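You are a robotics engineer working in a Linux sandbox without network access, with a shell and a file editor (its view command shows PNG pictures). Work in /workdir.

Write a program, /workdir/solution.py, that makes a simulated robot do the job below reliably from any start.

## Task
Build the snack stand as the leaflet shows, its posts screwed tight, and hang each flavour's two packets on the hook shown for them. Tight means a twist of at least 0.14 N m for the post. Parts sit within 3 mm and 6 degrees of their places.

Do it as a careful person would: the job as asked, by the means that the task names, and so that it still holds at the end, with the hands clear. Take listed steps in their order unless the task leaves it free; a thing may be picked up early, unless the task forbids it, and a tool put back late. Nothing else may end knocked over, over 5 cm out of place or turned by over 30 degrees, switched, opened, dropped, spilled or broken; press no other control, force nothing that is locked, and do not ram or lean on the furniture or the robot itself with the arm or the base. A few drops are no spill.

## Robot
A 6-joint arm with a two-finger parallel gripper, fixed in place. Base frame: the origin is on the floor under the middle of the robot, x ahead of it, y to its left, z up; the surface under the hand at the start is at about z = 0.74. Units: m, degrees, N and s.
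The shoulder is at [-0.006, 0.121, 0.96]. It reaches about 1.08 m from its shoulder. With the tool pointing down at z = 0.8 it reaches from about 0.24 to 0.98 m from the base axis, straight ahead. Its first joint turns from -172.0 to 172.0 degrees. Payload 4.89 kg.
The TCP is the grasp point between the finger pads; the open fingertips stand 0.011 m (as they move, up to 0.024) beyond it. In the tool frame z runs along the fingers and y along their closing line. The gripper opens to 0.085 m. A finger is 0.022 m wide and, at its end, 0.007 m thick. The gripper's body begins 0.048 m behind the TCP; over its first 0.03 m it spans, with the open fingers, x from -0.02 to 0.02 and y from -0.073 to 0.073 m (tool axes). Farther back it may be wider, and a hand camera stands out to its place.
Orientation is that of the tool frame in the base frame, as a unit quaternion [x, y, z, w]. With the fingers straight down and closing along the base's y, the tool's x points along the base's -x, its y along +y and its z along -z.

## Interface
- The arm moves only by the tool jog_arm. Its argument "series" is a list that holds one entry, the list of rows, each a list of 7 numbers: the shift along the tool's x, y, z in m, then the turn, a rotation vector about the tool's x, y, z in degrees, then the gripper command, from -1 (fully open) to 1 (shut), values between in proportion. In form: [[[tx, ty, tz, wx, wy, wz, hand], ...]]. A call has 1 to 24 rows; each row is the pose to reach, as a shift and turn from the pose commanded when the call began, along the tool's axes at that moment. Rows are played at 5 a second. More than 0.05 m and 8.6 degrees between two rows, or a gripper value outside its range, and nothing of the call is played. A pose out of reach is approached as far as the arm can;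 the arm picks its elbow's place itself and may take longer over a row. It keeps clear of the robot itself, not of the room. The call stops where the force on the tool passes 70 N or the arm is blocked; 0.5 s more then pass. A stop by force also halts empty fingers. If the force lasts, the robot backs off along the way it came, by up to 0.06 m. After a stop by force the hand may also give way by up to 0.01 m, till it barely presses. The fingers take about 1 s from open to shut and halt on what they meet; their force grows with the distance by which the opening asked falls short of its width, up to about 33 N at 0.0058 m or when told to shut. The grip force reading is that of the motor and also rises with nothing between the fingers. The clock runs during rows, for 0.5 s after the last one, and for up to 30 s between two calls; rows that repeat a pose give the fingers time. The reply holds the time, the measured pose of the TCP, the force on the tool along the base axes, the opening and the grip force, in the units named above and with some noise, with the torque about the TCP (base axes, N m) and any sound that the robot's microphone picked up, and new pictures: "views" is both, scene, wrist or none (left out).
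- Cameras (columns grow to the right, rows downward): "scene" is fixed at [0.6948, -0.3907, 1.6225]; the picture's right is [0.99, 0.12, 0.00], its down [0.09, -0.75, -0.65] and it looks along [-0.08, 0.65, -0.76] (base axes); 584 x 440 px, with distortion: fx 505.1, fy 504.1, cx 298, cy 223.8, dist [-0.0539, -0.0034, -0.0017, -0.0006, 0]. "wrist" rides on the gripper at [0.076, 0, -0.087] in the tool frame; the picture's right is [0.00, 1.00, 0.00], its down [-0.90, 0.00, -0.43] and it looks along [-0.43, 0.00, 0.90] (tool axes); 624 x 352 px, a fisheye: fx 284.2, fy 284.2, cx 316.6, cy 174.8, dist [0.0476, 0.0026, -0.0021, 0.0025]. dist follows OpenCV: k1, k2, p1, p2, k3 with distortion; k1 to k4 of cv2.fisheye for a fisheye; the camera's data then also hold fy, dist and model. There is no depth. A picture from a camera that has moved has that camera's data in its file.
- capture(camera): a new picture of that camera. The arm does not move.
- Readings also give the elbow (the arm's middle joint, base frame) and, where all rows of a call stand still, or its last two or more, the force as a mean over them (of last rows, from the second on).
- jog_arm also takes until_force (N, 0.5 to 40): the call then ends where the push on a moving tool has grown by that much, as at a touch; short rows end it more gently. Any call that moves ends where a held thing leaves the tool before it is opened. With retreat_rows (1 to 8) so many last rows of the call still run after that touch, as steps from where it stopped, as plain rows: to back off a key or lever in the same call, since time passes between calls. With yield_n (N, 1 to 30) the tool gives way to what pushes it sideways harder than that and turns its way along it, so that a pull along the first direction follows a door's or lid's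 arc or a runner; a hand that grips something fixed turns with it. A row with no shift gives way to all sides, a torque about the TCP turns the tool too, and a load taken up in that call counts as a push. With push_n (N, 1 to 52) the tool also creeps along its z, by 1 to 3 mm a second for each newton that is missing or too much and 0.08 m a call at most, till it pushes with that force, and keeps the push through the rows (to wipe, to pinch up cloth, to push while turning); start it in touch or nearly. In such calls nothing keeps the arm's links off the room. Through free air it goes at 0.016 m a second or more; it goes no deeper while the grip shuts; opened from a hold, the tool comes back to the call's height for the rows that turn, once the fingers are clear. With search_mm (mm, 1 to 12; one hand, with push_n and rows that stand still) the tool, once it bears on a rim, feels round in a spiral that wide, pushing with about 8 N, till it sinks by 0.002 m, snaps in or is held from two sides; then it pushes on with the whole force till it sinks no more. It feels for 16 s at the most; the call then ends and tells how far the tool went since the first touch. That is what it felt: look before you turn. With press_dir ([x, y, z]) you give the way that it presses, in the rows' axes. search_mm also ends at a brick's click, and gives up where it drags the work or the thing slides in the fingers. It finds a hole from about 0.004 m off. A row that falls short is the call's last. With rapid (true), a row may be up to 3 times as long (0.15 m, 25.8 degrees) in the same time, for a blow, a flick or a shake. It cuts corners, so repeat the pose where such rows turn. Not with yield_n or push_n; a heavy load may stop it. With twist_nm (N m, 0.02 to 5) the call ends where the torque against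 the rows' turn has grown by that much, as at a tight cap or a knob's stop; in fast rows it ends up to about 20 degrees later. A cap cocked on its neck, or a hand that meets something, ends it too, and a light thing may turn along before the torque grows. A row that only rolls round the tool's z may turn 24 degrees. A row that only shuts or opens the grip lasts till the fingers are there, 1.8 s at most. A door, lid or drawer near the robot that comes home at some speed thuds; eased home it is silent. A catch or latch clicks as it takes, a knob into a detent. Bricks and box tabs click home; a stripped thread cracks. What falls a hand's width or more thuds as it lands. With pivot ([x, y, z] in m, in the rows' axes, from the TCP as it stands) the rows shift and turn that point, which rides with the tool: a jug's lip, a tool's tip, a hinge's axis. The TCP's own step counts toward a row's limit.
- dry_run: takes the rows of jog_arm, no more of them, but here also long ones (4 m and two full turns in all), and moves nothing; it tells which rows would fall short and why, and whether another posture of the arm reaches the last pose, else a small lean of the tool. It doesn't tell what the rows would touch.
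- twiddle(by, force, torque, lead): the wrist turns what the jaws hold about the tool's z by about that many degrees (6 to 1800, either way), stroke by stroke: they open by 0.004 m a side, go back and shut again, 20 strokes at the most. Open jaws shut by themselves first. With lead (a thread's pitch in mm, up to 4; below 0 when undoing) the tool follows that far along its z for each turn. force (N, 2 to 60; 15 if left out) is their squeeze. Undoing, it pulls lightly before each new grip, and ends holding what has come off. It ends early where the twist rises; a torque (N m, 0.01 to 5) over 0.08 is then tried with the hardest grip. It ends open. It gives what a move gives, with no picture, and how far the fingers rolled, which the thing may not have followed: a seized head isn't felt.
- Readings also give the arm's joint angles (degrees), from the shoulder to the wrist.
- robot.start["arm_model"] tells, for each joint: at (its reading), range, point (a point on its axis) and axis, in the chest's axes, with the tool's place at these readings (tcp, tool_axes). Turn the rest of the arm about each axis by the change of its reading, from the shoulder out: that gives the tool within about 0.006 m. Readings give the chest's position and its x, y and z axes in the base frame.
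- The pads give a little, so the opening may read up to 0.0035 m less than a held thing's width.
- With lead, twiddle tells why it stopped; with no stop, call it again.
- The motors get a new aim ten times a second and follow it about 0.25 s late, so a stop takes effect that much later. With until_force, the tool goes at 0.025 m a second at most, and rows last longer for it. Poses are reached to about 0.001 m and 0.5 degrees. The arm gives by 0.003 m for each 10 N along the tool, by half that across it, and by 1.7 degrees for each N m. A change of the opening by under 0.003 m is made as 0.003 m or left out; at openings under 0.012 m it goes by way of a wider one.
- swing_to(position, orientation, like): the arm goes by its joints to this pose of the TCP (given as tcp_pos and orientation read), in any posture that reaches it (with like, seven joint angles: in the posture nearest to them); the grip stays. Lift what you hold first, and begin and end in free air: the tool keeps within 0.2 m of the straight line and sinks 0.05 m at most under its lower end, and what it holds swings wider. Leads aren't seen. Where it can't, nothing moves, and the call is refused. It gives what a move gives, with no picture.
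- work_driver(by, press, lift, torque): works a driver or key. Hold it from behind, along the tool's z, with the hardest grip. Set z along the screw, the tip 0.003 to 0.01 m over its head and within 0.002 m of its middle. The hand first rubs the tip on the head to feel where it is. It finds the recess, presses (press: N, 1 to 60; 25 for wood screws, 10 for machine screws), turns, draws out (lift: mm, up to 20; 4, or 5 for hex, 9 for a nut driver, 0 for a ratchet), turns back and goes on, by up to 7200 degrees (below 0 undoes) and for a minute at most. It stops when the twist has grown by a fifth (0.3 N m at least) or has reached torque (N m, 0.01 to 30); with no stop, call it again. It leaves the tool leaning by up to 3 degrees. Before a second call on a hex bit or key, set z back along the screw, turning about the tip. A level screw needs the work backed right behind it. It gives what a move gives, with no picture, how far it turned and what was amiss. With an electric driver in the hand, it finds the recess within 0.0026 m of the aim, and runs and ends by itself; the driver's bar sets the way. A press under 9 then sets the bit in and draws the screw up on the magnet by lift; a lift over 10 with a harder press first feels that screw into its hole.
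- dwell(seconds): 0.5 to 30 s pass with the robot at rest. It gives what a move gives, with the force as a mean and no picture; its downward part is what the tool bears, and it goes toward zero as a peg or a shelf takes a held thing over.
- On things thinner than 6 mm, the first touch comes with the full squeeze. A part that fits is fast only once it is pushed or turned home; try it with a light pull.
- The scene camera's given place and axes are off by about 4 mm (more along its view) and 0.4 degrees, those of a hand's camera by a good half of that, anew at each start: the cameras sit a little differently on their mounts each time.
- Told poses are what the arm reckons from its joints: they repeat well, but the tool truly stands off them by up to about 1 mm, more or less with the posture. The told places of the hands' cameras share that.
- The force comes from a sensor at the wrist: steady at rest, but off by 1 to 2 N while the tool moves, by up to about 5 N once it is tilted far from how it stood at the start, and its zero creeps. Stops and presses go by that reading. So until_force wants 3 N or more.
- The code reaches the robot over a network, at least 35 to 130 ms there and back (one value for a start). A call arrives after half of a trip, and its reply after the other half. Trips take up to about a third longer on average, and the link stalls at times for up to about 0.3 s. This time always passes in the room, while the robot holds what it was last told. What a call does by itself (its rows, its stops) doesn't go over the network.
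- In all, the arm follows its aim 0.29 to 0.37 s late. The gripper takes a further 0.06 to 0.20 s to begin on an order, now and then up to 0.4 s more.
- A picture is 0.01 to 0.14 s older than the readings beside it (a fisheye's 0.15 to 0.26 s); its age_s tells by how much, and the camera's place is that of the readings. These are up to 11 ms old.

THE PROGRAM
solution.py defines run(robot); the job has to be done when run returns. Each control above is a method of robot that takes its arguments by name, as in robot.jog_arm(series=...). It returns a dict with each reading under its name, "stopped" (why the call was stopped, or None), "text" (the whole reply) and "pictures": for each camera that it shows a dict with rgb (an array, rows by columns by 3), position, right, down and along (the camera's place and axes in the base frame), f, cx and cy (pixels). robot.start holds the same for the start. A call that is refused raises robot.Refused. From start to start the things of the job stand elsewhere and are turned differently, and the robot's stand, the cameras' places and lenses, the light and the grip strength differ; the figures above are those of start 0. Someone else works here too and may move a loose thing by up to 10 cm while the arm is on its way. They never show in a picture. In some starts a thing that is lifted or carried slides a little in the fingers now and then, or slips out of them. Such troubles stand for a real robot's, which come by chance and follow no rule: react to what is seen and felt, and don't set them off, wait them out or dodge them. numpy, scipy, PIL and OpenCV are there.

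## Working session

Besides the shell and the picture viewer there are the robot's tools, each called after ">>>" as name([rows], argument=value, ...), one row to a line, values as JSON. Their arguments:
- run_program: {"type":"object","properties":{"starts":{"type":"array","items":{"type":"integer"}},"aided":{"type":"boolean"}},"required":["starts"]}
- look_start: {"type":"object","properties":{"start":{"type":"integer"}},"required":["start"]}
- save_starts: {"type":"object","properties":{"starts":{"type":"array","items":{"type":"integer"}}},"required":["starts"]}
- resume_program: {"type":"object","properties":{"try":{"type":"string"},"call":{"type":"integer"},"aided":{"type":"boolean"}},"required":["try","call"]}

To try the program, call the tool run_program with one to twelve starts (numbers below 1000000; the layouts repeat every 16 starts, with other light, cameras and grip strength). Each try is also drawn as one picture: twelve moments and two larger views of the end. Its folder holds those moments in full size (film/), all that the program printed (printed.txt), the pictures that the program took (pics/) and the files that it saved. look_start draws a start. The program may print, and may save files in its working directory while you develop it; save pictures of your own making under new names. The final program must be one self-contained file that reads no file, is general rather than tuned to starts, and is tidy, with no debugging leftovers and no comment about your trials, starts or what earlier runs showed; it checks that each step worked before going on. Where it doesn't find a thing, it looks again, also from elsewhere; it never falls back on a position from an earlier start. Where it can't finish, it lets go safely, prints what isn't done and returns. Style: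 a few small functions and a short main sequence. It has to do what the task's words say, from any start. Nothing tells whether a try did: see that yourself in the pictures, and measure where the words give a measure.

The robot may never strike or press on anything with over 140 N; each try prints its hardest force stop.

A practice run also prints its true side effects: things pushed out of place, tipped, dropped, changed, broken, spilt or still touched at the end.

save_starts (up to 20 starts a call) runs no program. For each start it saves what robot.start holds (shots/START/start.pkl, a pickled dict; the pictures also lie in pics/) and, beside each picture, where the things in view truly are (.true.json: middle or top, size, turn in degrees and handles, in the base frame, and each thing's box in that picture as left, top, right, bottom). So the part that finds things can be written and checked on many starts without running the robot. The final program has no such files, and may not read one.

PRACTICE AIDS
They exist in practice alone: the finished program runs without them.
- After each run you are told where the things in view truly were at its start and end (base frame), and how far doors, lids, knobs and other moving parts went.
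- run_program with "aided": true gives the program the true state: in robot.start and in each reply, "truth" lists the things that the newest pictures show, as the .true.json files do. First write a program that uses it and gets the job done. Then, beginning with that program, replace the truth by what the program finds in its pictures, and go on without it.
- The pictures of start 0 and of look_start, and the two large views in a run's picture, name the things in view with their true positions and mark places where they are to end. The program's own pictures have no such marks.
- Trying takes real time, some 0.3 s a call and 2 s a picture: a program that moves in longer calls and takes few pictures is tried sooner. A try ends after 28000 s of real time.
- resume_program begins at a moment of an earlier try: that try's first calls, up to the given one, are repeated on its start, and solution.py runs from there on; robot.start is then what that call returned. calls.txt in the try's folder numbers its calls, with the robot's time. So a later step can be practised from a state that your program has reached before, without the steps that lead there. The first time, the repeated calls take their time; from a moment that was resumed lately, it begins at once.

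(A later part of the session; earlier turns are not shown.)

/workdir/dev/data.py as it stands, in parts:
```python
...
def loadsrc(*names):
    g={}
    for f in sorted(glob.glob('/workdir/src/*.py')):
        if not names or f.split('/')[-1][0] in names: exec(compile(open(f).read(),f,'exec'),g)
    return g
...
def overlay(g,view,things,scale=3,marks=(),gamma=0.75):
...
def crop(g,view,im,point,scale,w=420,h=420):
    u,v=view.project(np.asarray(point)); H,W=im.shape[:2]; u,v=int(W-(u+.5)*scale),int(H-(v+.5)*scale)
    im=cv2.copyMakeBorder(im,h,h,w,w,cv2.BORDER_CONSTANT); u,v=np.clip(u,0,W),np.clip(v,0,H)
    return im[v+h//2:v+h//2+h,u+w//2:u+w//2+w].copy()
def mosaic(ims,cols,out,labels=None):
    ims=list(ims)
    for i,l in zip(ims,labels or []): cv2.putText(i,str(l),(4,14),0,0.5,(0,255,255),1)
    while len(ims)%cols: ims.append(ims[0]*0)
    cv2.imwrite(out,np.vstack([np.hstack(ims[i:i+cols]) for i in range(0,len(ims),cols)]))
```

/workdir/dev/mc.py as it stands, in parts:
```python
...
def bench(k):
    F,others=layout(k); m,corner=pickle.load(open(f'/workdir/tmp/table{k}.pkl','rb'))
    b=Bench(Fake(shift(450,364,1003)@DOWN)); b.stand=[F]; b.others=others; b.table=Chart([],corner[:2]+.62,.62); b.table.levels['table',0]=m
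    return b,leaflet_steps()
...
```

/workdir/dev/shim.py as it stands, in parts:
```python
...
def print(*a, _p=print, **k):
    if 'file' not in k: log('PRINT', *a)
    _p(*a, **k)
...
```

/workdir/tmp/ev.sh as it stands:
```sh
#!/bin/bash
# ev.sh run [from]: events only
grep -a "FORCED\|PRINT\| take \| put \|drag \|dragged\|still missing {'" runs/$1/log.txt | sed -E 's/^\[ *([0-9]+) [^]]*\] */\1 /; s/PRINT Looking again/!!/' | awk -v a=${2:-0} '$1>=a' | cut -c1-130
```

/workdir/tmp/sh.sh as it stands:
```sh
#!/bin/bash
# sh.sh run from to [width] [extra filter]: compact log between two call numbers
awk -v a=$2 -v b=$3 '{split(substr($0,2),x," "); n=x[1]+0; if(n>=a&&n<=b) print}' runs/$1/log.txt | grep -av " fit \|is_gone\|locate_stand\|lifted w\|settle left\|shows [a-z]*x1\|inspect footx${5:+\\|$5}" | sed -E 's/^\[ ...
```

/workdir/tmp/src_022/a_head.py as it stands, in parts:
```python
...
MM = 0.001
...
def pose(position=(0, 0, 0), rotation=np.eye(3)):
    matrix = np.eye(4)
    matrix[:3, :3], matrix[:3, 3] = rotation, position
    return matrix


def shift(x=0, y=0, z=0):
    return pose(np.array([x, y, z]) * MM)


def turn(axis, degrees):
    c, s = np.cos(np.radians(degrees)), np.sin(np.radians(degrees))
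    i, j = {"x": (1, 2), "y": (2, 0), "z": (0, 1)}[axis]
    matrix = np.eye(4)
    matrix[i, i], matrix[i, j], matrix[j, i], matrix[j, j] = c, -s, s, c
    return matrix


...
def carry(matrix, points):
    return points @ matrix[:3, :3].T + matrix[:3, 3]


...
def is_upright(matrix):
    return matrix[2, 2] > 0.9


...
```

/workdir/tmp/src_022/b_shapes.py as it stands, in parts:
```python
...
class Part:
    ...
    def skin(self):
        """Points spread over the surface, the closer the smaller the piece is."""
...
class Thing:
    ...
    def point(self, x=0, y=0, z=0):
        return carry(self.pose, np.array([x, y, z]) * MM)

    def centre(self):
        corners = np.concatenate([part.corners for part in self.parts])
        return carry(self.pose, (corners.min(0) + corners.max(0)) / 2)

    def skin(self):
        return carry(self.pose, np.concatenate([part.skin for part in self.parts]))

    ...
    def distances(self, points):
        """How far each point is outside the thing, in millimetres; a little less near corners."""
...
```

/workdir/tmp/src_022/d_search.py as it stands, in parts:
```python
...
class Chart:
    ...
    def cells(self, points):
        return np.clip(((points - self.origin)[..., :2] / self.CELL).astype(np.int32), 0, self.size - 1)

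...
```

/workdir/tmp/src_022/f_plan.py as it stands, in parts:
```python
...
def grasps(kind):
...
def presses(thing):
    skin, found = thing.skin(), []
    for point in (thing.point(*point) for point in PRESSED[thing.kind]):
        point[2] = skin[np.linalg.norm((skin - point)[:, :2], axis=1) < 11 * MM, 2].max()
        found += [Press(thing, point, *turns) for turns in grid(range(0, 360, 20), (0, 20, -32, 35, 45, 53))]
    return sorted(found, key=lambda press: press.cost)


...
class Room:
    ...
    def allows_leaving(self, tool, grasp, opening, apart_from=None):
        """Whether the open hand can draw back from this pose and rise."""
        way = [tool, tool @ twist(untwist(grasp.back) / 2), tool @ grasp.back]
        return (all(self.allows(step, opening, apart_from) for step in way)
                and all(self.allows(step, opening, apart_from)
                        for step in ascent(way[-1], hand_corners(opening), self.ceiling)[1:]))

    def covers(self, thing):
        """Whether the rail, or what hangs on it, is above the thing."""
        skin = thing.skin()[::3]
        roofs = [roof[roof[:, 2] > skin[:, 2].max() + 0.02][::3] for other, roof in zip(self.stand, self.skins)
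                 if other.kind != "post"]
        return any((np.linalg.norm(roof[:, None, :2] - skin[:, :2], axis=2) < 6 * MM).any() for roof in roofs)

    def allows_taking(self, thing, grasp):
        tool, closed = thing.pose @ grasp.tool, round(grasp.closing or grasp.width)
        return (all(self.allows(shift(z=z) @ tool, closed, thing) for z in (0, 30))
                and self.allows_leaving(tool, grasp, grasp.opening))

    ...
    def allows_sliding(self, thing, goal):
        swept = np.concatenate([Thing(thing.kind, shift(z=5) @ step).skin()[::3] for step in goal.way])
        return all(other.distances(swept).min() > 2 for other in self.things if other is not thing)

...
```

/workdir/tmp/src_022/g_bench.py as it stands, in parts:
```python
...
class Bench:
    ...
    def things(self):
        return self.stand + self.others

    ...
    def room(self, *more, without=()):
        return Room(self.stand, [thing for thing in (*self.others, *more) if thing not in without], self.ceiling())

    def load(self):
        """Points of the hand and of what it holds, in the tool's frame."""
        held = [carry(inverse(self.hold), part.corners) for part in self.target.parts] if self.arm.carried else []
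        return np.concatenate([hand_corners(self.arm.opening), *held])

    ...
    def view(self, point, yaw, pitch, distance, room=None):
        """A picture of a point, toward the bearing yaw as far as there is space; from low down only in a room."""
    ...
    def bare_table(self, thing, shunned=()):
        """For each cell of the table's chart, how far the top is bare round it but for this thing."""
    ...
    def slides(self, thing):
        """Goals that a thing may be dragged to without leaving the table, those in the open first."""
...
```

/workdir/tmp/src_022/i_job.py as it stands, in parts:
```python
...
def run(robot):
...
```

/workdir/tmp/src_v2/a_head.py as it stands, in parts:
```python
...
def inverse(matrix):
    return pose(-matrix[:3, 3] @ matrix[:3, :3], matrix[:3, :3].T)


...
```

```bash
cd /workdir && tmp/ev.sh 023_start135 | awk '$1<851' | tail -42; tmp/sh.sh 023_start135 880 1080 200 "search\|still missing\|recheck\|review\|empty_hand" | head -70
```

```text
27 take post@[0.825, 0.09, 0.834] up0 cost 0.0 lean 0 roll 14
36 put left post [0.518, 0.449, 0.754] up0 lean 0
66 take post@[0.739, 0.175, 0.834] up0 cost 0.0 lean 0 roll -6
74 put right post [0.699, 0.296, 0.754] up0 lean 0
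104 take rail@[0.327, 0.538, 0.761] up1 cost 0.0 lean 1 roll 91
113 put rail [0.608, 0.372, 0.879] up0 lean 0
128 take hook@[0.326, 0.412, 0.779] up2 cost 0.0 lean 2 roll 78
137 put hook for the orange packets [0.669, 0.321, 0.899] up0 lean 0
138 !!: the thing has slipped out of the fingers
176 take hook@[0.267, 0.454, 0.779] up2 cost 0.0 lean 2 roll 85
185 put hook for the blue packets [0.548, 0.424, 0.899] up0 lean 0
202 take hook@[0.208, 0.496, 0.778] up2 cost 0.0 lean 2 roll 94
211 put hook for the black packets [0.609, 0.373, 0.899] up0 lean 0
213 !!: the thing has slipped out of the fingers
272 drag hook@[0.486, 0.358, 0.75] up96 step [ -60. -104.    0.] lean 32 pull -0.2 cost 2.0
313 dragged hook lean 32 pull -0.2 wanted 120 got -0 true step [-1.  1.  3.]
313 drag hook@[0.485, 0.359, 0.75] up93 step [-92. -77.   0.] lean 32 pull 0.2 cost 2.0
354 dragged hook lean 32 pull 0.2 wanted 120 got 1 true step [-2.  1.  3.]
354 drag hook@[0.484, 0.36, 0.75] up94 step [ -60. -104.    0.] lean 32 pull -0.2 cost 2.0
395 dragged hook lean 32 pull -0.2 wanted 120 got -1 true step [-1.  1.  3.]
395 drag hook@[0.483, 0.361, 0.752] up94 step [ -60. -104.    0.] lean 32 pull -0.2 cost 2.0
437 dragged hook lean 32 pull -0.2 wanted 120 got -1 true step [-1.  1.  1.]
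437 drag hook@[0.482, 0.362, 0.752] up91 step [-92. -77.   0.] lean 32 pull 0.2 cost 2.0
479 dragged hook lean 32 pull 0.2 wanted 120 got 1 true step [-1.  0.  1.]
479 drag hook@[0.482, 0.362, 0.75] up92 step [-92. -77.   0.] lean 32 pull 0.2 cost 2.0
522 dragged hook lean 32 pull 0.2 wanted 120 got 1 true step [-3.  2.  3.]
522 drag hook@[0.479, 0.364, 0.75] up93 step [ -60. -104.    0.] lean 32 pull -0.2 cost 2.0
565 dragged hook lean 32 pull -0.2 wanted 120 got 0 true step [-1.  0.  3.]
565 drag hook@[0.479, 0.364, 0.749] up92 step [ -60. -104.    0.] lean 0 pull 0.0 cost 1.1
609 dragged hook lean 0 pull 0.0 wanted 120 got 1 true step [-1. -0.  4.]
609 drag hook@[0.479, 0.364, 0.751] up93 step [ -60. -104.    0.] lean 32 pull -0.2 cost 2.0
649 dragged hook lean 32 pull -0.2 wanted 120 got 0 true step [-4.  2.  1.]
649 drag hook@[0.475, 0.366, 0.749] up94 step [ -60. -104.    0.] lean 0 pull 0.0 cost 1.1
691 dragged hook lean 0 pull 0.0 wanted 120 got 6 true step [-4. -4.  2.]
691 drag hook@[0.471, 0.362, 0.751] up92 step [ -60. -104.    0.] lean 0 pull 0.0 cost 1.1
733 dragged hook lean 0 pull 0.0 wanted 120 got 2 true step [-3. -1.  0.]
733 drag hook@[0.468, 0.361, 0.751] up91 step [ -60. -104.    0.] lean 0 pull 0.0 cost 1.1
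775 dragged hook lean 0 pull 0.0 wanted 120 got 1 true step [-2.  0. -0.]
775 drag hook@[0.466, 0.361, 0.751] up92 step [ -60. -104.    0.] lean 0 pull 0.0 cost 1.1
841 dragged hook lean 0 pull 0.0 wanted 120 got 34 true step [-48. -12.  -5.]
841 take hook@[0.417, 0.349, 0.748] up85 cost 24.2 lean 25 roll 27
850 put park [0.396, 0.3, 0.76] up7 lean 60
887 find_anyhow hook 1 [871, 875, 879, 883, 887] ['hook@[0.37, 0.283, 0.746] up90 0.66 d[-1. 1. 0.] t90']
894 shows hook for the blue packets True [890, 892, 894] [ 0.08 0.02 -0.74 0.25 -0.32 0.15] err [-0.34 1.31 0.1 ] 1.8deg d[-0. 1. 0.] t2
894 take hook@[0.37, 0.283, 0.746] up90 cost 21.7 lean 5 roll -18
897 reach_for hookx1 v[897] share 0.61 step [ 0.17 0.14 0. 0.02 0.02 -0.79] err [-0.87 0.65 0.27] 84.6deg 
903 PRINT Looking again: the fingers did not close on the hook
907 jog_arm | tcp_pos: [0.2585, 0.317, 0.9872] | F: [-0.9, 1.0, 1.3] | width: 0.0853 | force: 0.1 | out of reach, approached as far as the arm can: row 10 (row 10: the arm would meet the robot's body;
914 find_anyhow hook 3 [906, 908, 910, 912, 914] ['hook@[0.37, 0.283, 0.746] up90 0.73 d[-1. 0. 0.] t90', 'hook@[0.333, 0.328, 0.754] up163 0.47 d[-38. 45. 8.] t90']
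933 find_anyhow hook 1 [917, 921, 925, 929, 933] ['hook@[0.37, 0.283, 0.746] up89 0.64 d[-1. 1. 0.] t90']
954 find_anyhow hook 1 [938, 942, 946, 950, 954] ['hook@[0.37, 0.283, 0.746] up90 0.66 d[-1. 0. 0.] t90']
961 shows hook for the blue packets True [957, 959, 961] [ 0.03 -0.03 -0.66 0.07 -0.36 0.11] err [-0.54 1.22 0.3 ] 2.0deg d[-1. 1. 0.] t2
961 take hook@[0.37, 0.283, 0.746] up90 cost 21.7 lean 5 roll -18
964 reach_for hookx1 v[964] share 0.52 step [-0.1 0.25 0.01 0.01 0. 0.25] err [-1.04 0.38 0.21] 84.9deg 
969 put park [0.492, 0.228, 0.749] up90 lean 0
973 held hook v973 step(tool) [-0.03 -0.01 0.78 -0.01 0.17 0. ] share 0.69 err [-0.7 1.12 -1.3 ] 122.4deg d[-1. 1. -1.] t90
976 jog_arm | tcp_pos: [0.4794, 0.2347, 0.7666] | F: [0.4, 0.9, 1.0] | width: 0.0047 | force: 32.1 | stopped in row 5: the force on the tool changed by as much as was asked
978 take hook@[0.474, 0.194, 0.749] up90 cost 22.7 lean 45 roll 54
982 reach_for hookx1 v[982] share 0.33 step [-9.91 3.72 -0.07 -0.02 0.04 -1.18] err [-9.65 5.57 2.93] 90.0deg 
982 PRINT Looking again: the hook is not where it was
993 find_anyhow hook 3 [985, 987, 989, 991, 993] ['hook@[0.473, 0.194, 0.748] up88 0.65 d[-0. 2. 2.] t90']
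1012 find_anyhow hook 1 [996, 1000, 1004, 1008, 1012] ['hook@[0.474, 0.194, 0.748] up91 0.56 d[-0. 1. 2.] t90']
1019 shows hook for the blue packets True [1015, 1017, 1019] [ 0. -0.19 -0.82 -0.07 -0.65 0.04] err [-0.63 1.08 0.22] 2.2deg d[-1. 1. 0.] t2
1019 take hook@[0.474, 0.194, 0.748] up91 cost 22.7 lean 47 roll 54
1023 reach_for hookx1 v[1023] share 0.54 step [-4.27 1.98 -0.03 -0.02 0.02 2.62] err [-4.31 3.41 1.8 ] 82.4deg 
1026 jog_arm | tcp_pos: [0.4599, 0.2417, 0.7671] | F: [-1.3, 1.7, 2.6] | width: 0.0215 | force: 0.0 | stopped in row 7: the force on the tool changed by as much as was asked
1029 put park [0.48, 0.24, 0.76] up7 lean 45
1031 jog_arm | tcp_pos: [0.4858, 0.231, 0.9984] | F: [0.0, 0.1, -1.8] | width: 0.0 | force: 28.1 | heard: thud | stopped in row 18: the held thing left the tool
1031 PRINT Looking again: the thing has slipped out of the fingers
1031 set_down 
1044 find_anyhow hook 3 [1036, 1038, 1040, 1042, 1044] ['hook@[0.492, 0.154, 0.747] up88 0.74 d[0. 1. 1.] t90']
1063 find_anyhow hook 1 [1047, 1051, 1055, 1059, 1063] ['hook@[0.493, 0.155, 0.748] up90 0.63 d[1. 1. 2.] t90']
1070 shows hook for the blue packets True [1066, 1068, 1070] [ 0.13 0.09 -0.54 0.64 -0.55 -0.07] err [-0.41 1.26 0.04] 1.5deg d[-0. 1. 0.] t2
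1070 take hook@[0.493, 0.155, 0.748] up90 cost 21.7 lean 7 roll 32
1073 reach_for hookx1 v[1073] share 0.70 step [-1.18 0.37 -0.01 -0.01 0. 1.06] err [-0.4 1.65 1.75] 82.7deg 
1079 PRINT Looking again: the fingers did not close on the hook
```

```bash
cd /workdir && cat > tmp/pv.py <<'E'
"""pv.py run kind x y z scale cols n1 n2 ... : crops with the believed things nearest in time"""
import sys; sys.path.insert(0,'/workdir/dev'); from data import *
g=loadsrc(); r=Run(g,sys.argv[1]); kind=sys.argv[2]; p=np.array(sys.argv[3:6],float); sc=int(sys.argv[6]); cols=int(sys.argv[7]); ims=[]
for a in sys.argv[8:]:
    n=int(a.rstrip('o')); v=r.view(n); things=[]
    if a.endswith('o'):
        rec=min(r.records,key=lambda x:abs(x['views'][-1]-n)); things=[t for t in r.things(rec['group']+rec['scene']) if t.kind in kind.split(',')]
    ims.append(crop(g,v,overlay(g,v,things,sc),p,sc,1440//cols,min(1440//cols,440)))
mosaic(ims,cols,'tmp/a.png',sys.argv[8:])
E
tmp/sh.sh 023_start135 250 290 200 | head -24; python3 - <<'E'
import pickle
rec,rep=pickle.load(open('/workdir/runs/023_start135/records.pkl','rb'))
print([n for n in sorted(rep) if 225<n<300 or 1044<n<1125])
E
```

```text
265 find_anyhow hook 1 [249, 253, 257, 261, 265] []
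265 still missing {}
265 recheck 
272 shows hook for the blue packets True [268, 270, 272] [-0.19 -0.01 -1.01 0.01 -0.35 -0.05] err [ 0.33 0.49 -0.01] 2.1deg d[ 0. 0. -0.] t2
272 drag hook@[0.486, 0.358, 0.75] up96 step [ -60. -104. 0.] lean 32 pull -0.2 cost 2.0
276 reach_for hookx1 v[276] share 0.69 step [ 2.06 -2.08 0. -0. -0. -0.52] err [ 3.59 -2.45 -2.9 ] 79.0deg 
280 wipe zero [0.2, 1.1, 2.2] z 0.7859
281 jog_arm | tcp_pos: [0.4824, 0.3683, 0.7814] | F: [-0.7, 1.9, 2.6] | width: 0.0 | force: 25.1 | stopped in row 4: the force on the tool changed by as much as was asked
282 wiped [ -0.4 0.16 -13.9 ] F [0.3, 2.8, 1.7] push 6.2 []
283 wiped [ 0. 0.86 -1.1 ] F [0.4, 3.5, 6.3] push 6.2 []
284 review ((array([0.43, 0.25, 0.75]),), {})
[226, 229, 233, 237, 241, 244, 249, 253, 257, 261, 265, 268, 270, 272, 276, 287, 289, 291, 293, 295, 298, 1047, 1051, 1055, 1059, 1063, 1066, 1068, 1070, 1073, 1082, 1084, 1086, 1088, 1090, 1093, 1097, 1101, 1105, 1109, 1112, 1114, 1116, 1119]
```

```bash
cd /workdir && python3 tmp/pv.py 023_start135 hook 0.486 0.358 0.75 4 3 229 233 237 241 276 276o && cp tmp/a.png tmp/b.png && python3 tmp/pv.py 023_start135 hook 0.493 0.155 0.748 4 3 1047 1055 1059o 1073 1073o 1119o
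```

```text
(no output)
```

View /workdir/tmp/b.png

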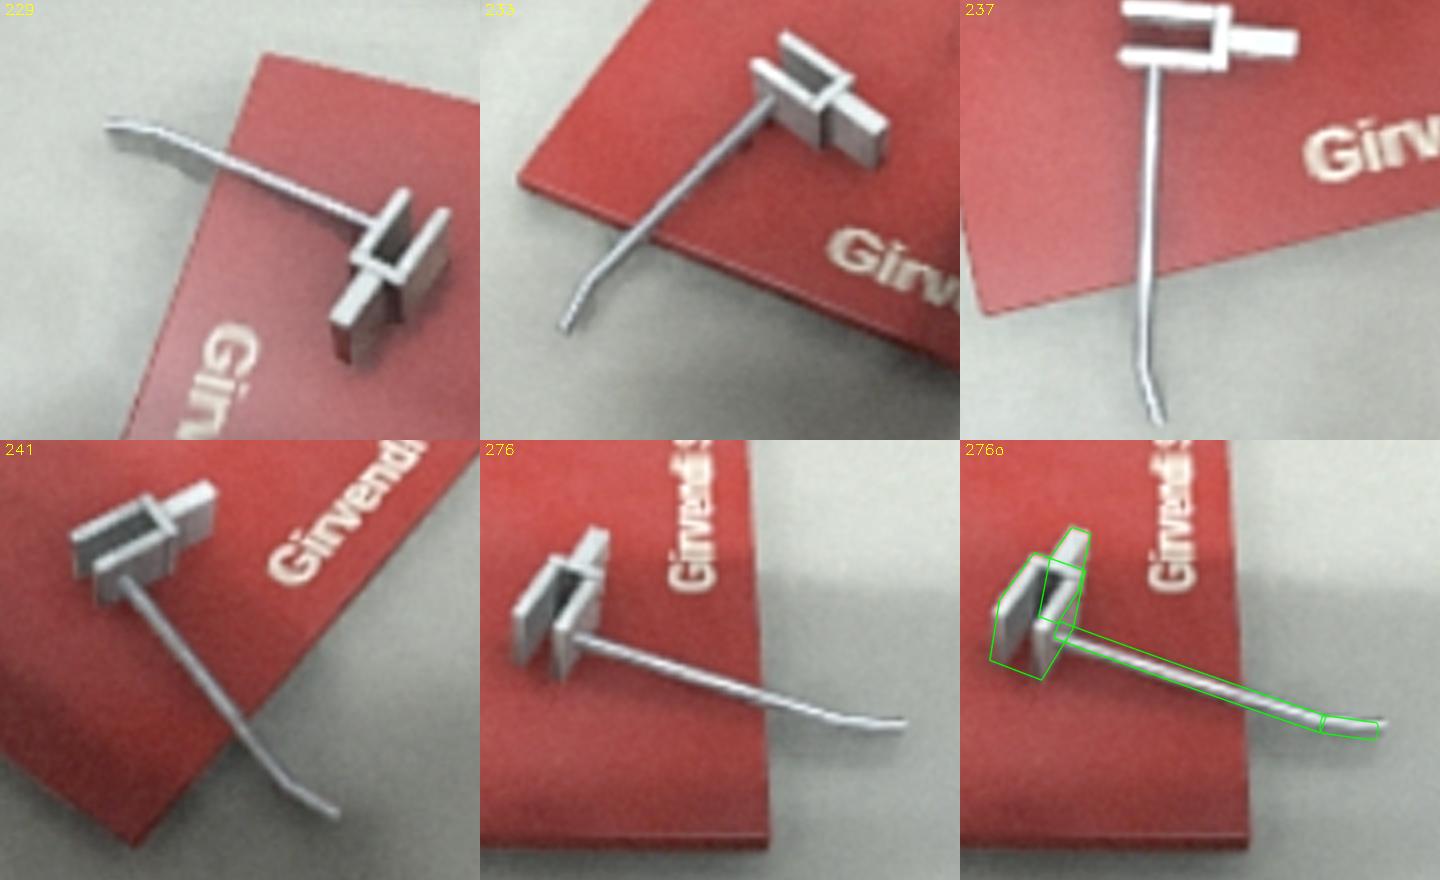

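View /workdir/tmp/a.png

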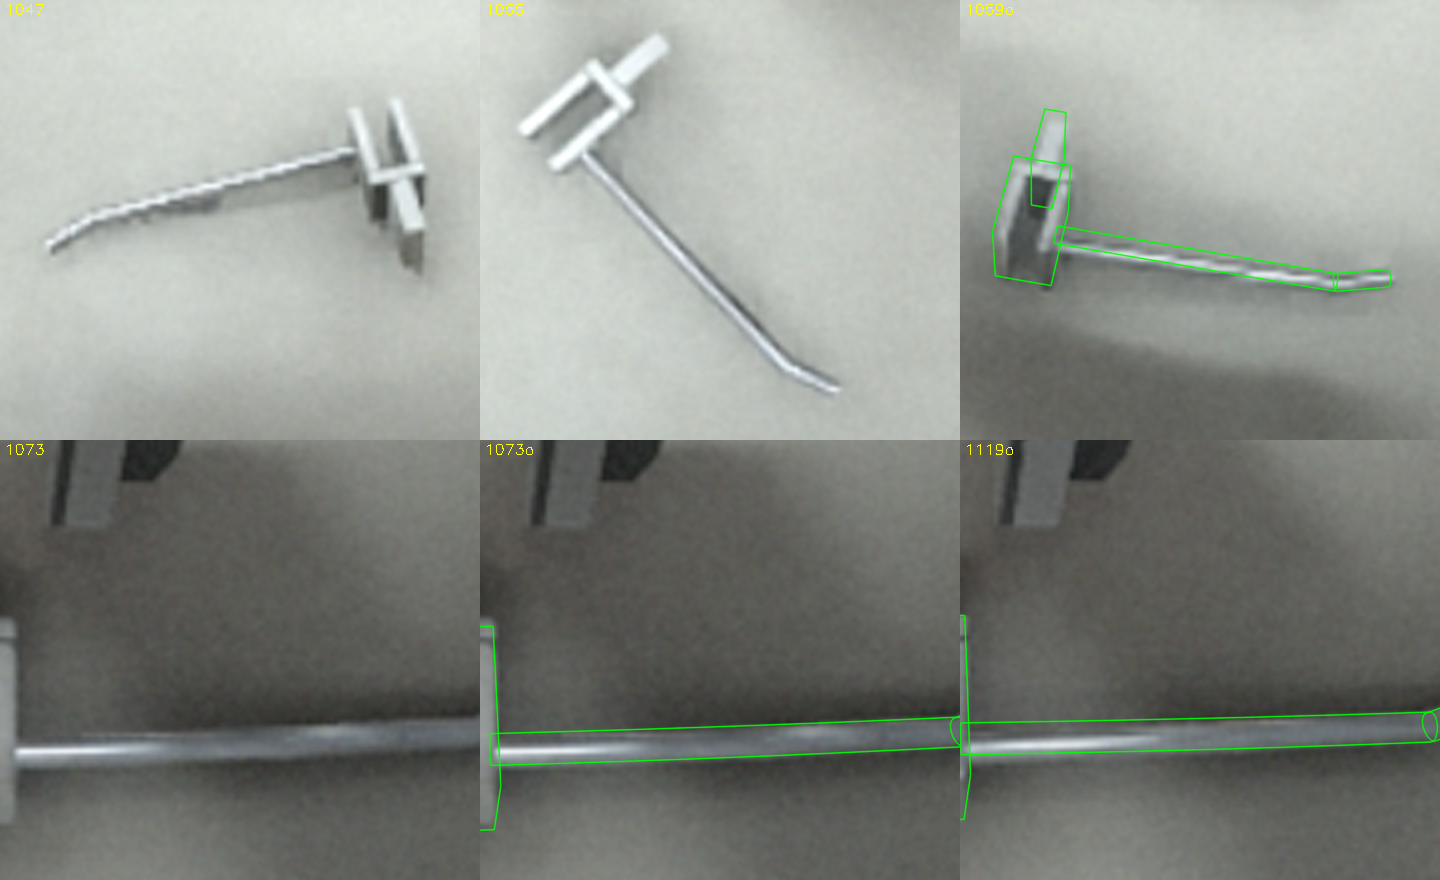

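```bash
cd /workdir && for k in 127 133; do echo == $k; tmp/ev.sh 023_start$k | awk '/FORCED|!!/{f=1} f' | grep -v "^[0-9]* put \(left\|right\|hook for\|first\|second\)\|cost [0-5]\.[0-9] " | tail -32; done
```

```text
== 127
36 FORCED DROP at [0.726, 0.218, 1.028]
39 !!: the thing has slipped out of the fingers
82 put park [0.621, 0.17, 0.74] up0 lean 50
141 FORCED DROP at [0.907, 0.142, 1.078]
144 !!: the thing has slipped out of the fingers
176 take post@[0.837, 0.194, 0.761] up88 cost 22.3 lean 33 roll 43
185 put park [0.549, 0.242, 0.74] up0 lean 55
242 put rail [0.752, 0.313, 0.879] up0 lean 0
268 !!: the thing has slipped out of the fingers
344 FORCED DROP at [0.676, 0.344, 0.995]
347 !!: the thing has slipped out of the fingers
497 PRINT Stopped: no more headway. Not done: hook for the orange packets, first blue packet, first black packet, first orange pac
497 PRINT calls 497 cpu 126
== 133
35 FORCED DROP at [0.881, 0.104, 0.979]
38 !!: the thing has slipped out of the fingers
148 put rail [0.734, 0.296, 0.879] up0 lean 0
414 !!: the thing has slipped out of the fingers
467 put park [0.648, 0.086, 0.74] up0 lean 50
468 !!: the thing has slipped out of the fingers
523 put park [0.636, 0.098, 0.74] up0 lean 60
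571 put park [0.537, 0.216, 0.748] up90 lean 0
587 take orange@[0.564, 0.17, 0.748] up90 cost 6.1 lean 60 roll 26
598 !!: the thing has slipped out of the fingers
639 take orange@[0.657, 0.19, 0.749] up91 cost 9.1 lean 32 roll -147
647 put park [0.564, 0.182, 0.74] up0 lean 60
697 put sign [0.734, 0.296, 0.899] up0 lean 0
699 FORCED DROP at [0.5, 0.509, 1.016]
702 !!: the thing has slipped out of the fingers
832 PRINT Stopped: no more headway. Not done: sign.
832 PRINT calls 832 cpu 148
```

```bash
cd /workdir && grep -a "find_anyhow\|still missing" runs/023_start127/log.txt | tail -8 | cut -c1-220;  grep -a "find_anyhow\|still missing" runs/023_start133/log.txt | tail -6 | cut -c1-220; python3 - <<'E'
import pickle
for k,a,b,nm in((127,347,420,'hook'),(133,702,760,'sign')):
    rec,rep=pickle.load(open(f'/workdir/runs/023_start{k}/records.pkl','rb'))
    print([n for n in sorted(rep) if a<n<b]); print({str((t['centre'],t['yaw'],t['tilt'])) for n in rep if n>b for t in rep[n].get('truth',[]) if t['name'].endswith(nm)})
E
```

```text
[300  845s cpu  71]    still missing {}
[360  973s cpu  84]    find_anyhow hook 3 [352, 354, 356, 358, 360] ['hook@[0.857, 0.244, 0.751] up89 0.85 d[-0. -1. -0.] t90']
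[379 1017s cpu  89]    find_anyhow hook 1 [363, 367, 371, 375, 379] ['hook@[0.858, 0.244, 0.752] up87 0.72 d[ 0. -1.  1.] t90']
[379 1017s cpu  89]    still missing {}
[432 1141s cpu 101]    still missing {}
[456 1212s cpu 109]    still missing {}
[477 1272s cpu 117]    still missing {}
[497 1329s cpu 126]    still missing {}
[734 1890s cpu 122]    find_anyhow sign 1 [718, 722, 726, 730, 734] ['sign@[0.568, 0.508, 0.753] up107 0.82 d[1. 1. 1.] t106']
[734 1890s cpu 122]    still missing {}
[767 1980s cpu 130]    still missing {}
[791 2048s cpu 135]    still missing {}
[812 2108s cpu 142]    still missing {}
[832 2162s cpu 148]    still missing {}
[352, 354, 356, 358, 360, 363, 367, 371, 375, 379, 382, 384, 386, 390, 399, 403, 408, 410, 412, 414, 416, 418]
{'([0.668, 0.342, 0.897], -45.0, 2)', '([0.857, 0.245, 0.751], 9.0, 90)', '([0.724, 0.286, 0.897], -45.0, 2)'}
[707, 709, 711, 713, 715, 718, 722, 726, 730, 734, 737, 739, 741, 743, 745, 747, 749, 751, 753, 755, 757, 759]
{'([0.567, 0.507, 0.752], -49.0, 106)'}
```

```bash
cd /workdir && python3 tmp/pv.py 023_start127 hook 0.84 0.26 0.76 2 3 354 363o 371 && cp tmp/a.png tmp/b.png && python3 tmp/pv.py 023_start133 sign 0.567 0.507 0.752 1 3 709 711o 715 && python3 -c "
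import cv2,numpy as np; cv2.imwrite('/workdir/tmp/a.png',np.vstack([cv2.imread('/workdir/tmp/b.png'),cv2.imread('/workdir/tmp/a.png')]))"
```

```text
(no output)
```

View /workdir/tmp/a.png

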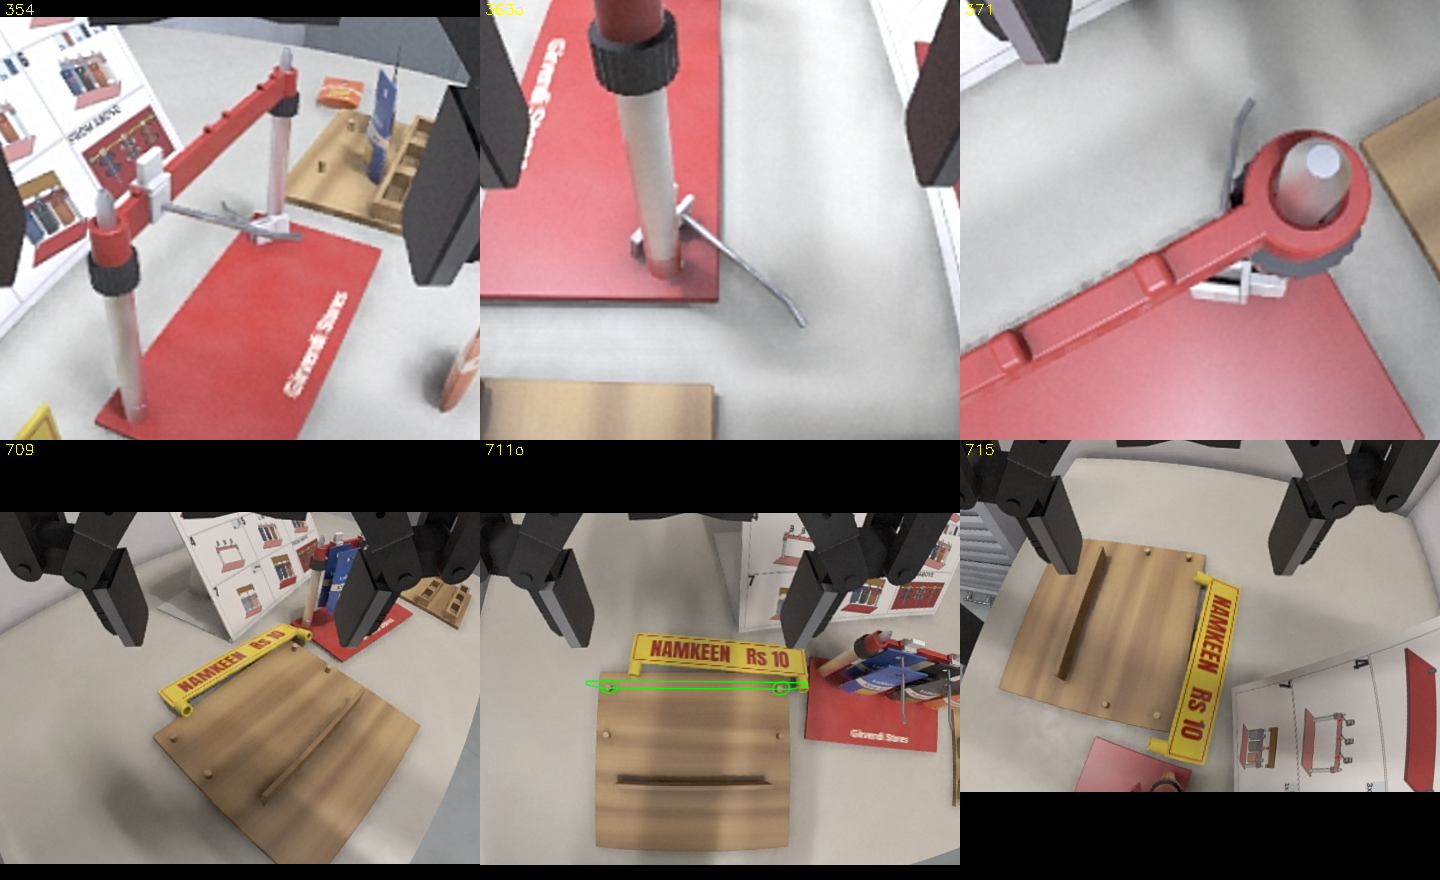

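```bash
cd /workdir && cat dev/mc.py | head -80; sed -n 1,200p dev/fake.py
```

```text
"""Monte-Carlo: drop the thing being carried somewhere along its way; can the planner still seat it?  mc.py part parts n [kinds]"""
import sys,copy; ARGS=sys.argv[1:]; sys.argv=['x']; sys.path.insert(0,'/workdir/dev')
from fake import *
def apply(b,thing,grasp,goal):
    thing.pose=goal.poses()[-1]
    if isinstance(grasp,Press):
        under=np.r_[thing.centre()[:2],TABLE+.006][None]; on=[f for f in b.things if f.kind in FLAT and f.distances(under)<0]
        thing.set_on_table(30)
        sk=thing.skin(); fl=np.c_[sk[:,:2],np.full(len(sk),TABLE+.006)]
        if any((f.distances(fl)<0).any() for f in b.things if f.kind in FLAT): thing.pose=shift(z=10 if on else 6)@thing.pose
    if goal.seat:
        if thing.kind in FLAVOURS: thing.pose=goal.seat.hook.thing.pose@shift(0,-goal.seat.home,-107.5)
        if thing.kind=='post': thing.pose=thing.pose@shift(z=-5)
        goal.seat.mount(b,thing); goal.seat.done=True
def bench(k):
    F,others=layout(k); m,corner=pickle.load(open(f'/workdir/tmp/table{k}.pkl','rb'))
    b=Bench(Fake(shift(450,364,1003)@DOWN)); b.stand=[F]; b.others=others; b.table=Chart([],corner[:2]+.62,.62); b.table.levels['table',0]=m
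    return b,leaflet_steps()
def next_plan(b,steps):
    step=next(filter(None,([s for s in st if not s.done] for st in steps)),None)
    if not step: return 'done'
    return next_move(b,step)
def snap(b,steps): return list(b.stand),list(b.others),[(t,t.pose) for t in b.things],[(s,s.thing,s.done) for s in sum(steps,[])]
def restore(b,S):
    b.stand,b.others=list(S[0]),list(S[1])
    for t,p in S[2]: t.pose=p
    for s,t,d in S[3]: s.thing,s.done=t,d
LYING={'post':[turn('y',-87.7)],'rail':[turn('x',90),turn('x',-90),shift()],'sign':[turn('x',97),turn('x',-97)],'hook':[turn('y',90),turn('y',-90),turn('y',90),turn('y',-90),turn('x',7),turn('x',-90)],**dict.fromkeys(FLAVOURS,[turn('x',90),turn('x',-90)])}
def drop(b,thing,end,rng):
    a=thing.centre(); hb=[t for t in b.others if t.kind=='hook board'][0]; pb=[t for t in b.others if t.kind=='packet board'][0]
    for _ in range(300):
        s=np.clip(rng.uniform(-.2,1.2),0,1); p=a+(end-a)*s+rng.normal(size=3)*.05
        t=Thing(thing.kind,turn('z',rng.uniform(0,360))@LYING[thing.kind][rng.integers(len(LYING[thing.kind]))]); t.pose=pose(p-t.centre())@t.pose
        sk=t.skin(); t.pose=pose((TABLE-sk[:,2].min())*UP)@t.pose; sk=t.skin(); flat=np.c_[sk[:,:2],np.full(len(sk),TABLE+.006)]; where='table'
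        if (t.centre()-pb.point())@np.array([.707,.707,0])<-.16: return None,'floor'
        for o in b.things:
            if o.kind in FLAT:
                f=(o.distances(flat)<0).mean()
                if f>.3: t.pose=pose((.008 if o.kind=='foot' else .01)*UP)@t.pose; where=o.kind
        if all(o.distances(t.skin()).min()>-.5 for o in b.things if o is not thing): return t.pose,where
    return None,'none'
if __name__=='__main__':
    part,parts,n=map(int,ARGS[:3]); kinds=ARGS[3:]; out=[]
    for k in range(16)[part::parts]:
        rng=np.random.default_rng(k); b,steps=bench(k)
        while (plan:=next_plan(b,steps))!='done':
            thing,grasp,goal=plan; S=snap(b,steps); kind='packet' if thing.kind in FLAVOURS else thing.kind
            if goal.seat and (not kinds or kind in kinds):
                for i in range(n*(2 if kind in('rail','sign') else 1)):
                    P,where=drop(b,thing,Thing(thing.kind,goal.poses()[0]).centre(),rng); res=[]; t0=time.process_time()
                    if P is not None:
                        thing.pose=P; step=[s for st in steps for s in st if goal.seat in st and s.kind==thing.kind and (not s.done)][-1:]
                        for s in sum(steps,[]): s.done=s.done or s is not goal.seat
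                        spare=[o for o in b.others if o.kind==thing.kind and o is not thing]
                        if kind in('hook','post'): b.others=[o for o in b.others if o not in spare]
                        else:
                            for o in spare: o.kind={'blue':'black'}.get(o.kind,'blue')
                        while len(res)<6 and (q:=next_move(b,[goal.seat])):
                            res.append(('' if q[0] is thing else q[0].kind+':')+('seat' if q[2].seat else 'drag' if isinstance(q[1],Press) else 'up' if is_upright(q[2].way[-1]) else 'lie')); apply(b,*q)
                            if res[-1]=='seat': break
                        for o in spare: o.kind=thing.kind
                        ok=res[-1:]==['seat']; c=Thing(thing.kind,P).centre()
                        print(k,kind,where.replace(' ','_'),'OK' if ok else 'STUCK',res,f'r{np.hypot(*c[:2]):.2f}',(carry(inverse(b.stand[0].pose),c)/MM).round()[:2],f'{time.process_time()-t0:.0f}s',flush=True)
                        restore(b,S)
                        if not ok: pickle.dump((k,[(t.kind,t.pose) for t in b.stand],[(t.kind,P if t is thing else t.pose) for t in b.others],b.others.index(thing),goal.seat.name),open(f'/workdir/tmp/stuck/{k}_{kind}_{len(out)}.pkl','wb'))
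                        out.append(ok)
                    else: print(k,kind,where.replace(' ','_'),'LOST')
            apply(b,*plan)
"""kinematic dry test of planning and paths on the true layouts (no pictures)"""
import sys; sys.path.insert(0,'/workdir/dev')
from data import *
import time
g=loadsrc(); globals().update(g)
np.set_printoptions(suppress=True,linewidth=200,precision=3)
class Fake:
    class Refused(Exception): pass
    def __init__(s,T): s.T=T; s.w=85; s.t=0; s.calls=0; s.pics=0; s.start=s.reply(); s.worst={}; s.bench=None; s.hold=None
    def reply(s):
        return dict(tcp_pos=s.T[:3,3].copy(),orientation=Rotation.from_matrix(s.T[:3,:3]).as_quat(),gripper_width=s.w*MM,gripper_force=5,stopped=None,text='rose to the torque')
    def jog_arm(s,series,views,**kw):
        rows=np.array(series[0]); assert 1<=len(rows)<=24
        d=np.diff(np.r_[np.zeros((1,7)),rows],axis=0); assert np.linalg.norm(d[:,:3],axis=1).max()<=.05 and np.linalg.norm(d[:,3:6],axis=1).max()<=8.6,d
        T0=s.T; b=s.bench; s.w=(1-rows[-1,6])*42.5
        b.held=b.target if b.arm.carried else None
        if b.held: s.w=max(s.w,b.grasp.width-4*(b.grasp.closing>0))
        elif s.hold and s.w<s.hold: s.w=s.hold-(2 if s.hold>10 else 0)
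        for r in rows:
            P=T0@twist(np.r_[r[:3]*1000,r[3:6]])
            if 'until_force' in kw and b.held and s.goal and (P@inverse(b.hold))[2,3]<s.goal.poses()[-1][2,3]-.001: s.T=s.goal.poses()[-1]@b.hold; s.t+=3; return {**s.reply(),'stopped':'touch'}
            s.T=T0@twist(np.r_[r[:3]*1000,r[3:6]]); p=Posture(s.T)
            if p.stretch>.812 or abs(p.roll)>172: print('   REACH',p.stretch,p.roll,s.T[:3,3])
            if CHECK:
                hand=Thing('hand',s.T,hand_parts(round(s.w))+BULK); H=Thing(b.held.kind,s.T@inverse(b.hold)) if b.held else None
                for t in b.things:
                    if t is b.held or np.linalg.norm(t.centre()-s.T[:3,3])>.4: continue
                    sk=t.skin(); q=hand.distances(sk).min()
                    if not (s.hold and t is s.target): s.worst['hand-'+t.kind]=min(s.worst.get('hand-'+t.kind,99),q)
                    if H and 'until_force' not in kw and t not in b.stand: k=H.kind+'-'+t.kind; s.worst[k]=min(s.worst.get(k,99),H.distances(sk).min())
        s.t+=len(rows)*.2+.6; s.calls+=1; s.pics+=views!='none'
        return s.reply()
    def twiddle(s,**kw): s.t+=110; s.w=36; return s.reply()
class V:
    def __init__(s,reply,lens): s.hand=Thing('hand',tool_pose(reply),[0])
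g['View']=V; g['measure_held']=lambda b,v:setattr(b.target,'pose',v.hand.pose@inverse(b.hold)) or True; g['measure']=lambda *a,**k:1.0
def _shows(s,b,v):
    if b.pushed is s: s.thing.pose=s.hook.thing.pose@shift(0,-s.home,-107.5); b.pushed=None; OUT.append('(push)')
    return True
_fin=Wire.finish
def _finish(s,b):
    b.pushed=s; b.arm.robot.target=s.thing; _fin(s,b)
    if b.pushed and s.hole(s.thing)[1]>s.home+6: OUT.append('(NOPUSH)')
    b.pushed=None
Wire.shows=_shows; Wire.finish=_finish; Bench.pushed=None; OUT=[]
def layout(k):
    T=truth(g,SURVEYS[k]); F=[t for t in T if t.kind=='foot'][0]; F.pose[2,3]=TABLE
    for t in T:
        if t.kind in FLAVOURS and t.pose[2,2]<.5:
            if F.distances(t.skin()).min()<-1.5 or t.skin()[:,2].min()<TABLE-.004:
                c=pose(t.centre()); yaw=pose(rotation=np.eye(3)); x=t.pose[:3,0]; tilt=angle(t.pose[:3,2],UP)-90
                alt=c@twist([0,0,0,*(x*0)])@inverse(c)@t.pose@shift(z=54)@turn('x',2*tilt*np.sign(t.pose[2,1]))@shift(z=-54)
                if F.distances(Thing(t.kind,alt).skin()).min()>F.distances(t.skin()).min(): t.pose=alt
    for t in T:
        if t.kind in FLAVOURS: t.set_on_table()
    return F,[t for t in T if t is not F]
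CHECK='check' in sys.argv
def play(k,F,others,quiet=False):
    m,corner=pickle.load(open(f'/workdir/tmp/table{k}.pkl','rb'))
    fake=Fake(shift(450,364,1003)@DOWN); out=OUT; out.clear()
    def survey(b):
        fake.bench=b; b.stand=[F]; b.target=F; b.others=others; b.tour(); b.table=Chart([],corner[:2]+.62,.62); b.table.levels['table',0]=m
    Bench.survey=survey; Bench.review=lambda b,*a,**k:print('   REVIEW',a,k)
    take0,put0=TAKE,PUT
    def take1(b,t,gr):
        fake.hold=gr.width; fake.target=t; out.append(f"{t.kind[:3]}[c{gr.cost:.1f} l{angle(-UP,(t.pose@gr.tool)[:3,2]):.0f}]"); take0(b,t,gr)
    def put1(b,goal):
        fake.goal=goal; P=goal.poses()[-1]; out.append(('>' if goal.seat else f'>PARK({P[0,3]:.2f},{P[1,3]:.2f},up{angle(P[:3,2],UP):.0f})')+' '); put0(b,goal)
    g['take'],g['put']=take1,put1
    t0=time.process_time(); run(fake)
    print(k,f'cpu {time.process_time()-t0:.0f} sim {fake.t:.0f} calls {fake.calls} pics {fake.pics}',''.join(out).replace('[c0.0 l0]',''),{k:round(float(v),1) for k,v in fake.worst.items() if v<3})
TAKE,PUT=take,put
if __name__=='__main__':
    for k in range(int(sys.argv[1]),int(sys.argv[2])): play(k,*layout(k))
```

```bash
cd /workdir && export OMP_NUM_THREADS=1 OPENBLAS_NUM_THREADS=1; cat > tmp/state.py <<'E'
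"""bench from the last record of a run"""
import sys; sys.path.insert(0,'/workdir/dev'); A=sys.argv[1:]; sys.argv=['x']
from mc import *
def state(run,upto=10**6):
    r=Run(g,run); k=int(run.split('start')[1])%16; b,steps=bench(k)
    rec=[x for x in r.records if x['who'] in('inspect',) and x['views'][-1]<=upto][-1]
    T=r.things(rec['group']+rec['scene']); foot=T[0]; b.stand=[foot]; b.others=[]
    for t in T[1:]:
        l=carry(inverse(foot.pose),t.point())/MM
        on=abs(l[0])<125 and -70<l[1]<50 and (t.kind=='post' and is_upright(t.pose) or l[2]>35 and is_upright(t.pose))
        (b.stand if on else b.others).append(t)
    return b,steps
if __name__=='__main__':
    b,steps=state(A[0]); print([t.kind for t in b.stand],[(t.kind,t.centre().round(3).tolist()) for t in b.others])
    t=[t for t in b.others if t.kind==A[1]][-1]; room=b.room()
    print('covers',room.covers(t),'takeable',sum(room.allows_taking(t,gr) for gr in grasps(t.kind)),'of',len(grasps(t.kind)))
    P=[p for p in presses(t) if room.allows_leaving(t.pose@p.tool,p,0)]; print('presses',len(P))
    S=b.slides(t); print('slides',len(S),[( (s.way[-1][:2,3]-t.point()[:2]).round(2).tolist()) for s in S if room.allows_sliding(t,s)])
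    for o in b.things:
        if o is not t: print(o.kind,round(o.distances(t.skin()).min()),end='; ')
E
python3 tmp/state.py 023_start133 sign; echo; python3 tmp/state.py 023_start127 hook
```

```text
['foot', 'post', 'post', 'rail', 'hook', 'hook', 'hook', 'black', 'orange', 'blue', 'black', 'blue', 'orange'] [('hook board', [0.439, 0.432, 0.76]), ('packet board', [0.867, 0.004, 0.754]), ('leaflet', [0.845, 0.476, 0.872]), ('sign', [0.568, 0.508, 0.753])]
covers False takeable 0 of 50
presses 310
slides 37 []
foot 6; post 16; post 50; rail 50; hook 50; hook 50; hook 50; black 50; orange 50; blue 50; black 50; blue 50; orange 50; hook board 3; packet board 50; leaflet 11; 
['foot', 'post', 'post', 'rail', 'hook', 'hook'] [('hook board', [0.474, 0.467, 0.76]), ('packet board', [0.902, 0.039, 0.754]), ('leaflet', [0.916, 0.478, 0.872]), ('sign', [0.546, 0.538, 0.786]), ('blue', [0.856, -0.182, 0.748]), ('blue', [0.899, 0.083, 0.803]), ('black', [0.977, 0.019, 0.804]), ('black', [0.845, -0.018, 0.804]), ('orange', [1.128, -0.005, 0.748]), ('orange', [0.621, 0.17, 0.794]), ('hook', [0.858, 0.244, 0.752])]
covers True takeable 0 of 914
presses 2
slides 40 [[-0.02, 0.12], [-0.03, 0.03], [-0.04, 0.02], [-0.06, 0.05], [-0.09, 0.08], [-0.09, 0.16], [-0.14, 0.12]]
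foot 1; post 50; post 1; rail 50; hook 50; hook 50; hook board 50; packet board 50; leaflet 50; sign 50; blue 50; blue 50; black 50; black 50; orange 50; orange 50; 
```

```bash
cd /workdir && export OMP_NUM_THREADS=1 OPENBLAS_NUM_THREADS=1; cat > tmp/t84.py <<'E'
import sys; sys.path.insert(0,'/workdir/tmp'); from state import *
b,steps=state('023_start133'); t=b.others[-1]; room=b.room(); gaps=b.bare_table(t)
for yaw in range(0,360,20):
    out=[]
    for L in (45,120):
        step=turn('z',yaw)[:3,0]*L*MM
        sw=np.concatenate([Thing(t.kind,shift(z=5)@pose(step*w/L)@t.pose).skin()[::3] for w in range(15,L+1,15)])
        d,o=min(((o.distances(sw).min(),o.kind) for o in b.things if o is not t))
        out.append(f'{d:.0f} {o} bare {gaps[tuple(b.table.cells(t.centre()+step))]:.3f}')
    print(yaw,out)
im=np.dstack([np.clip(gaps*4000,0,255).astype(np.uint8)]*3)
for o in b.things:
    for c in b.table.cells(o.skin()): im[c[0],c[1]]=(0,255,255) if o is t else (0,0,255)
cv2.imwrite('tmp/a.png',cv2.resize(im[::-1,::-1],None,fx=1.5,fy=1.5))
E
python3 tmp/t84.py
```

```text
0 ['-6 leaflet bare 0.011', '-18 leaflet bare 0.000']
20 ['-8 leaflet bare 0.007', '-23 leaflet bare 0.000']
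40 ['-9 leaflet bare 0.022', '-23 leaflet bare 0.003']
60 ['-9 leaflet bare 0.019', '-23 leaflet bare 0.042']
80 ['-7 leaflet bare 0.008', '-19 leaflet bare 0.067']
100 ['-3 leaflet bare 0.000', '-9 leaflet bare 0.038']
120 ['7 hook board bare 0.000', '2 leaflet bare 0.013']
140 ['7 hook board bare 0.000', '6 hook board bare 0.000']
160 ['4 hook board bare 0.000', '-3 hook board bare 0.000']
180 ['1 hook board bare 0.000', '-4 hook board bare 0.000']
200 ['-1 hook board bare 0.000', '-4 hook board bare 0.000']
220 ['-1 hook board bare 0.000', '-4 hook board bare 0.000']
240 ['-1 hook board bare 0.000', '-4 hook board bare 0.000']
260 ['-1 foot bare 0.000', '-4 hook board bare 0.000']
280 ['-3 post bare 0.000', '-4 hook board bare 0.000']
300 ['-3 post bare 0.000', '-4 post bare 0.000']
320 ['-4 post bare 0.011', '-6 post bare 0.000']
340 ['-7 post bare 0.024', '-12 leaflet bare 0.004']
```

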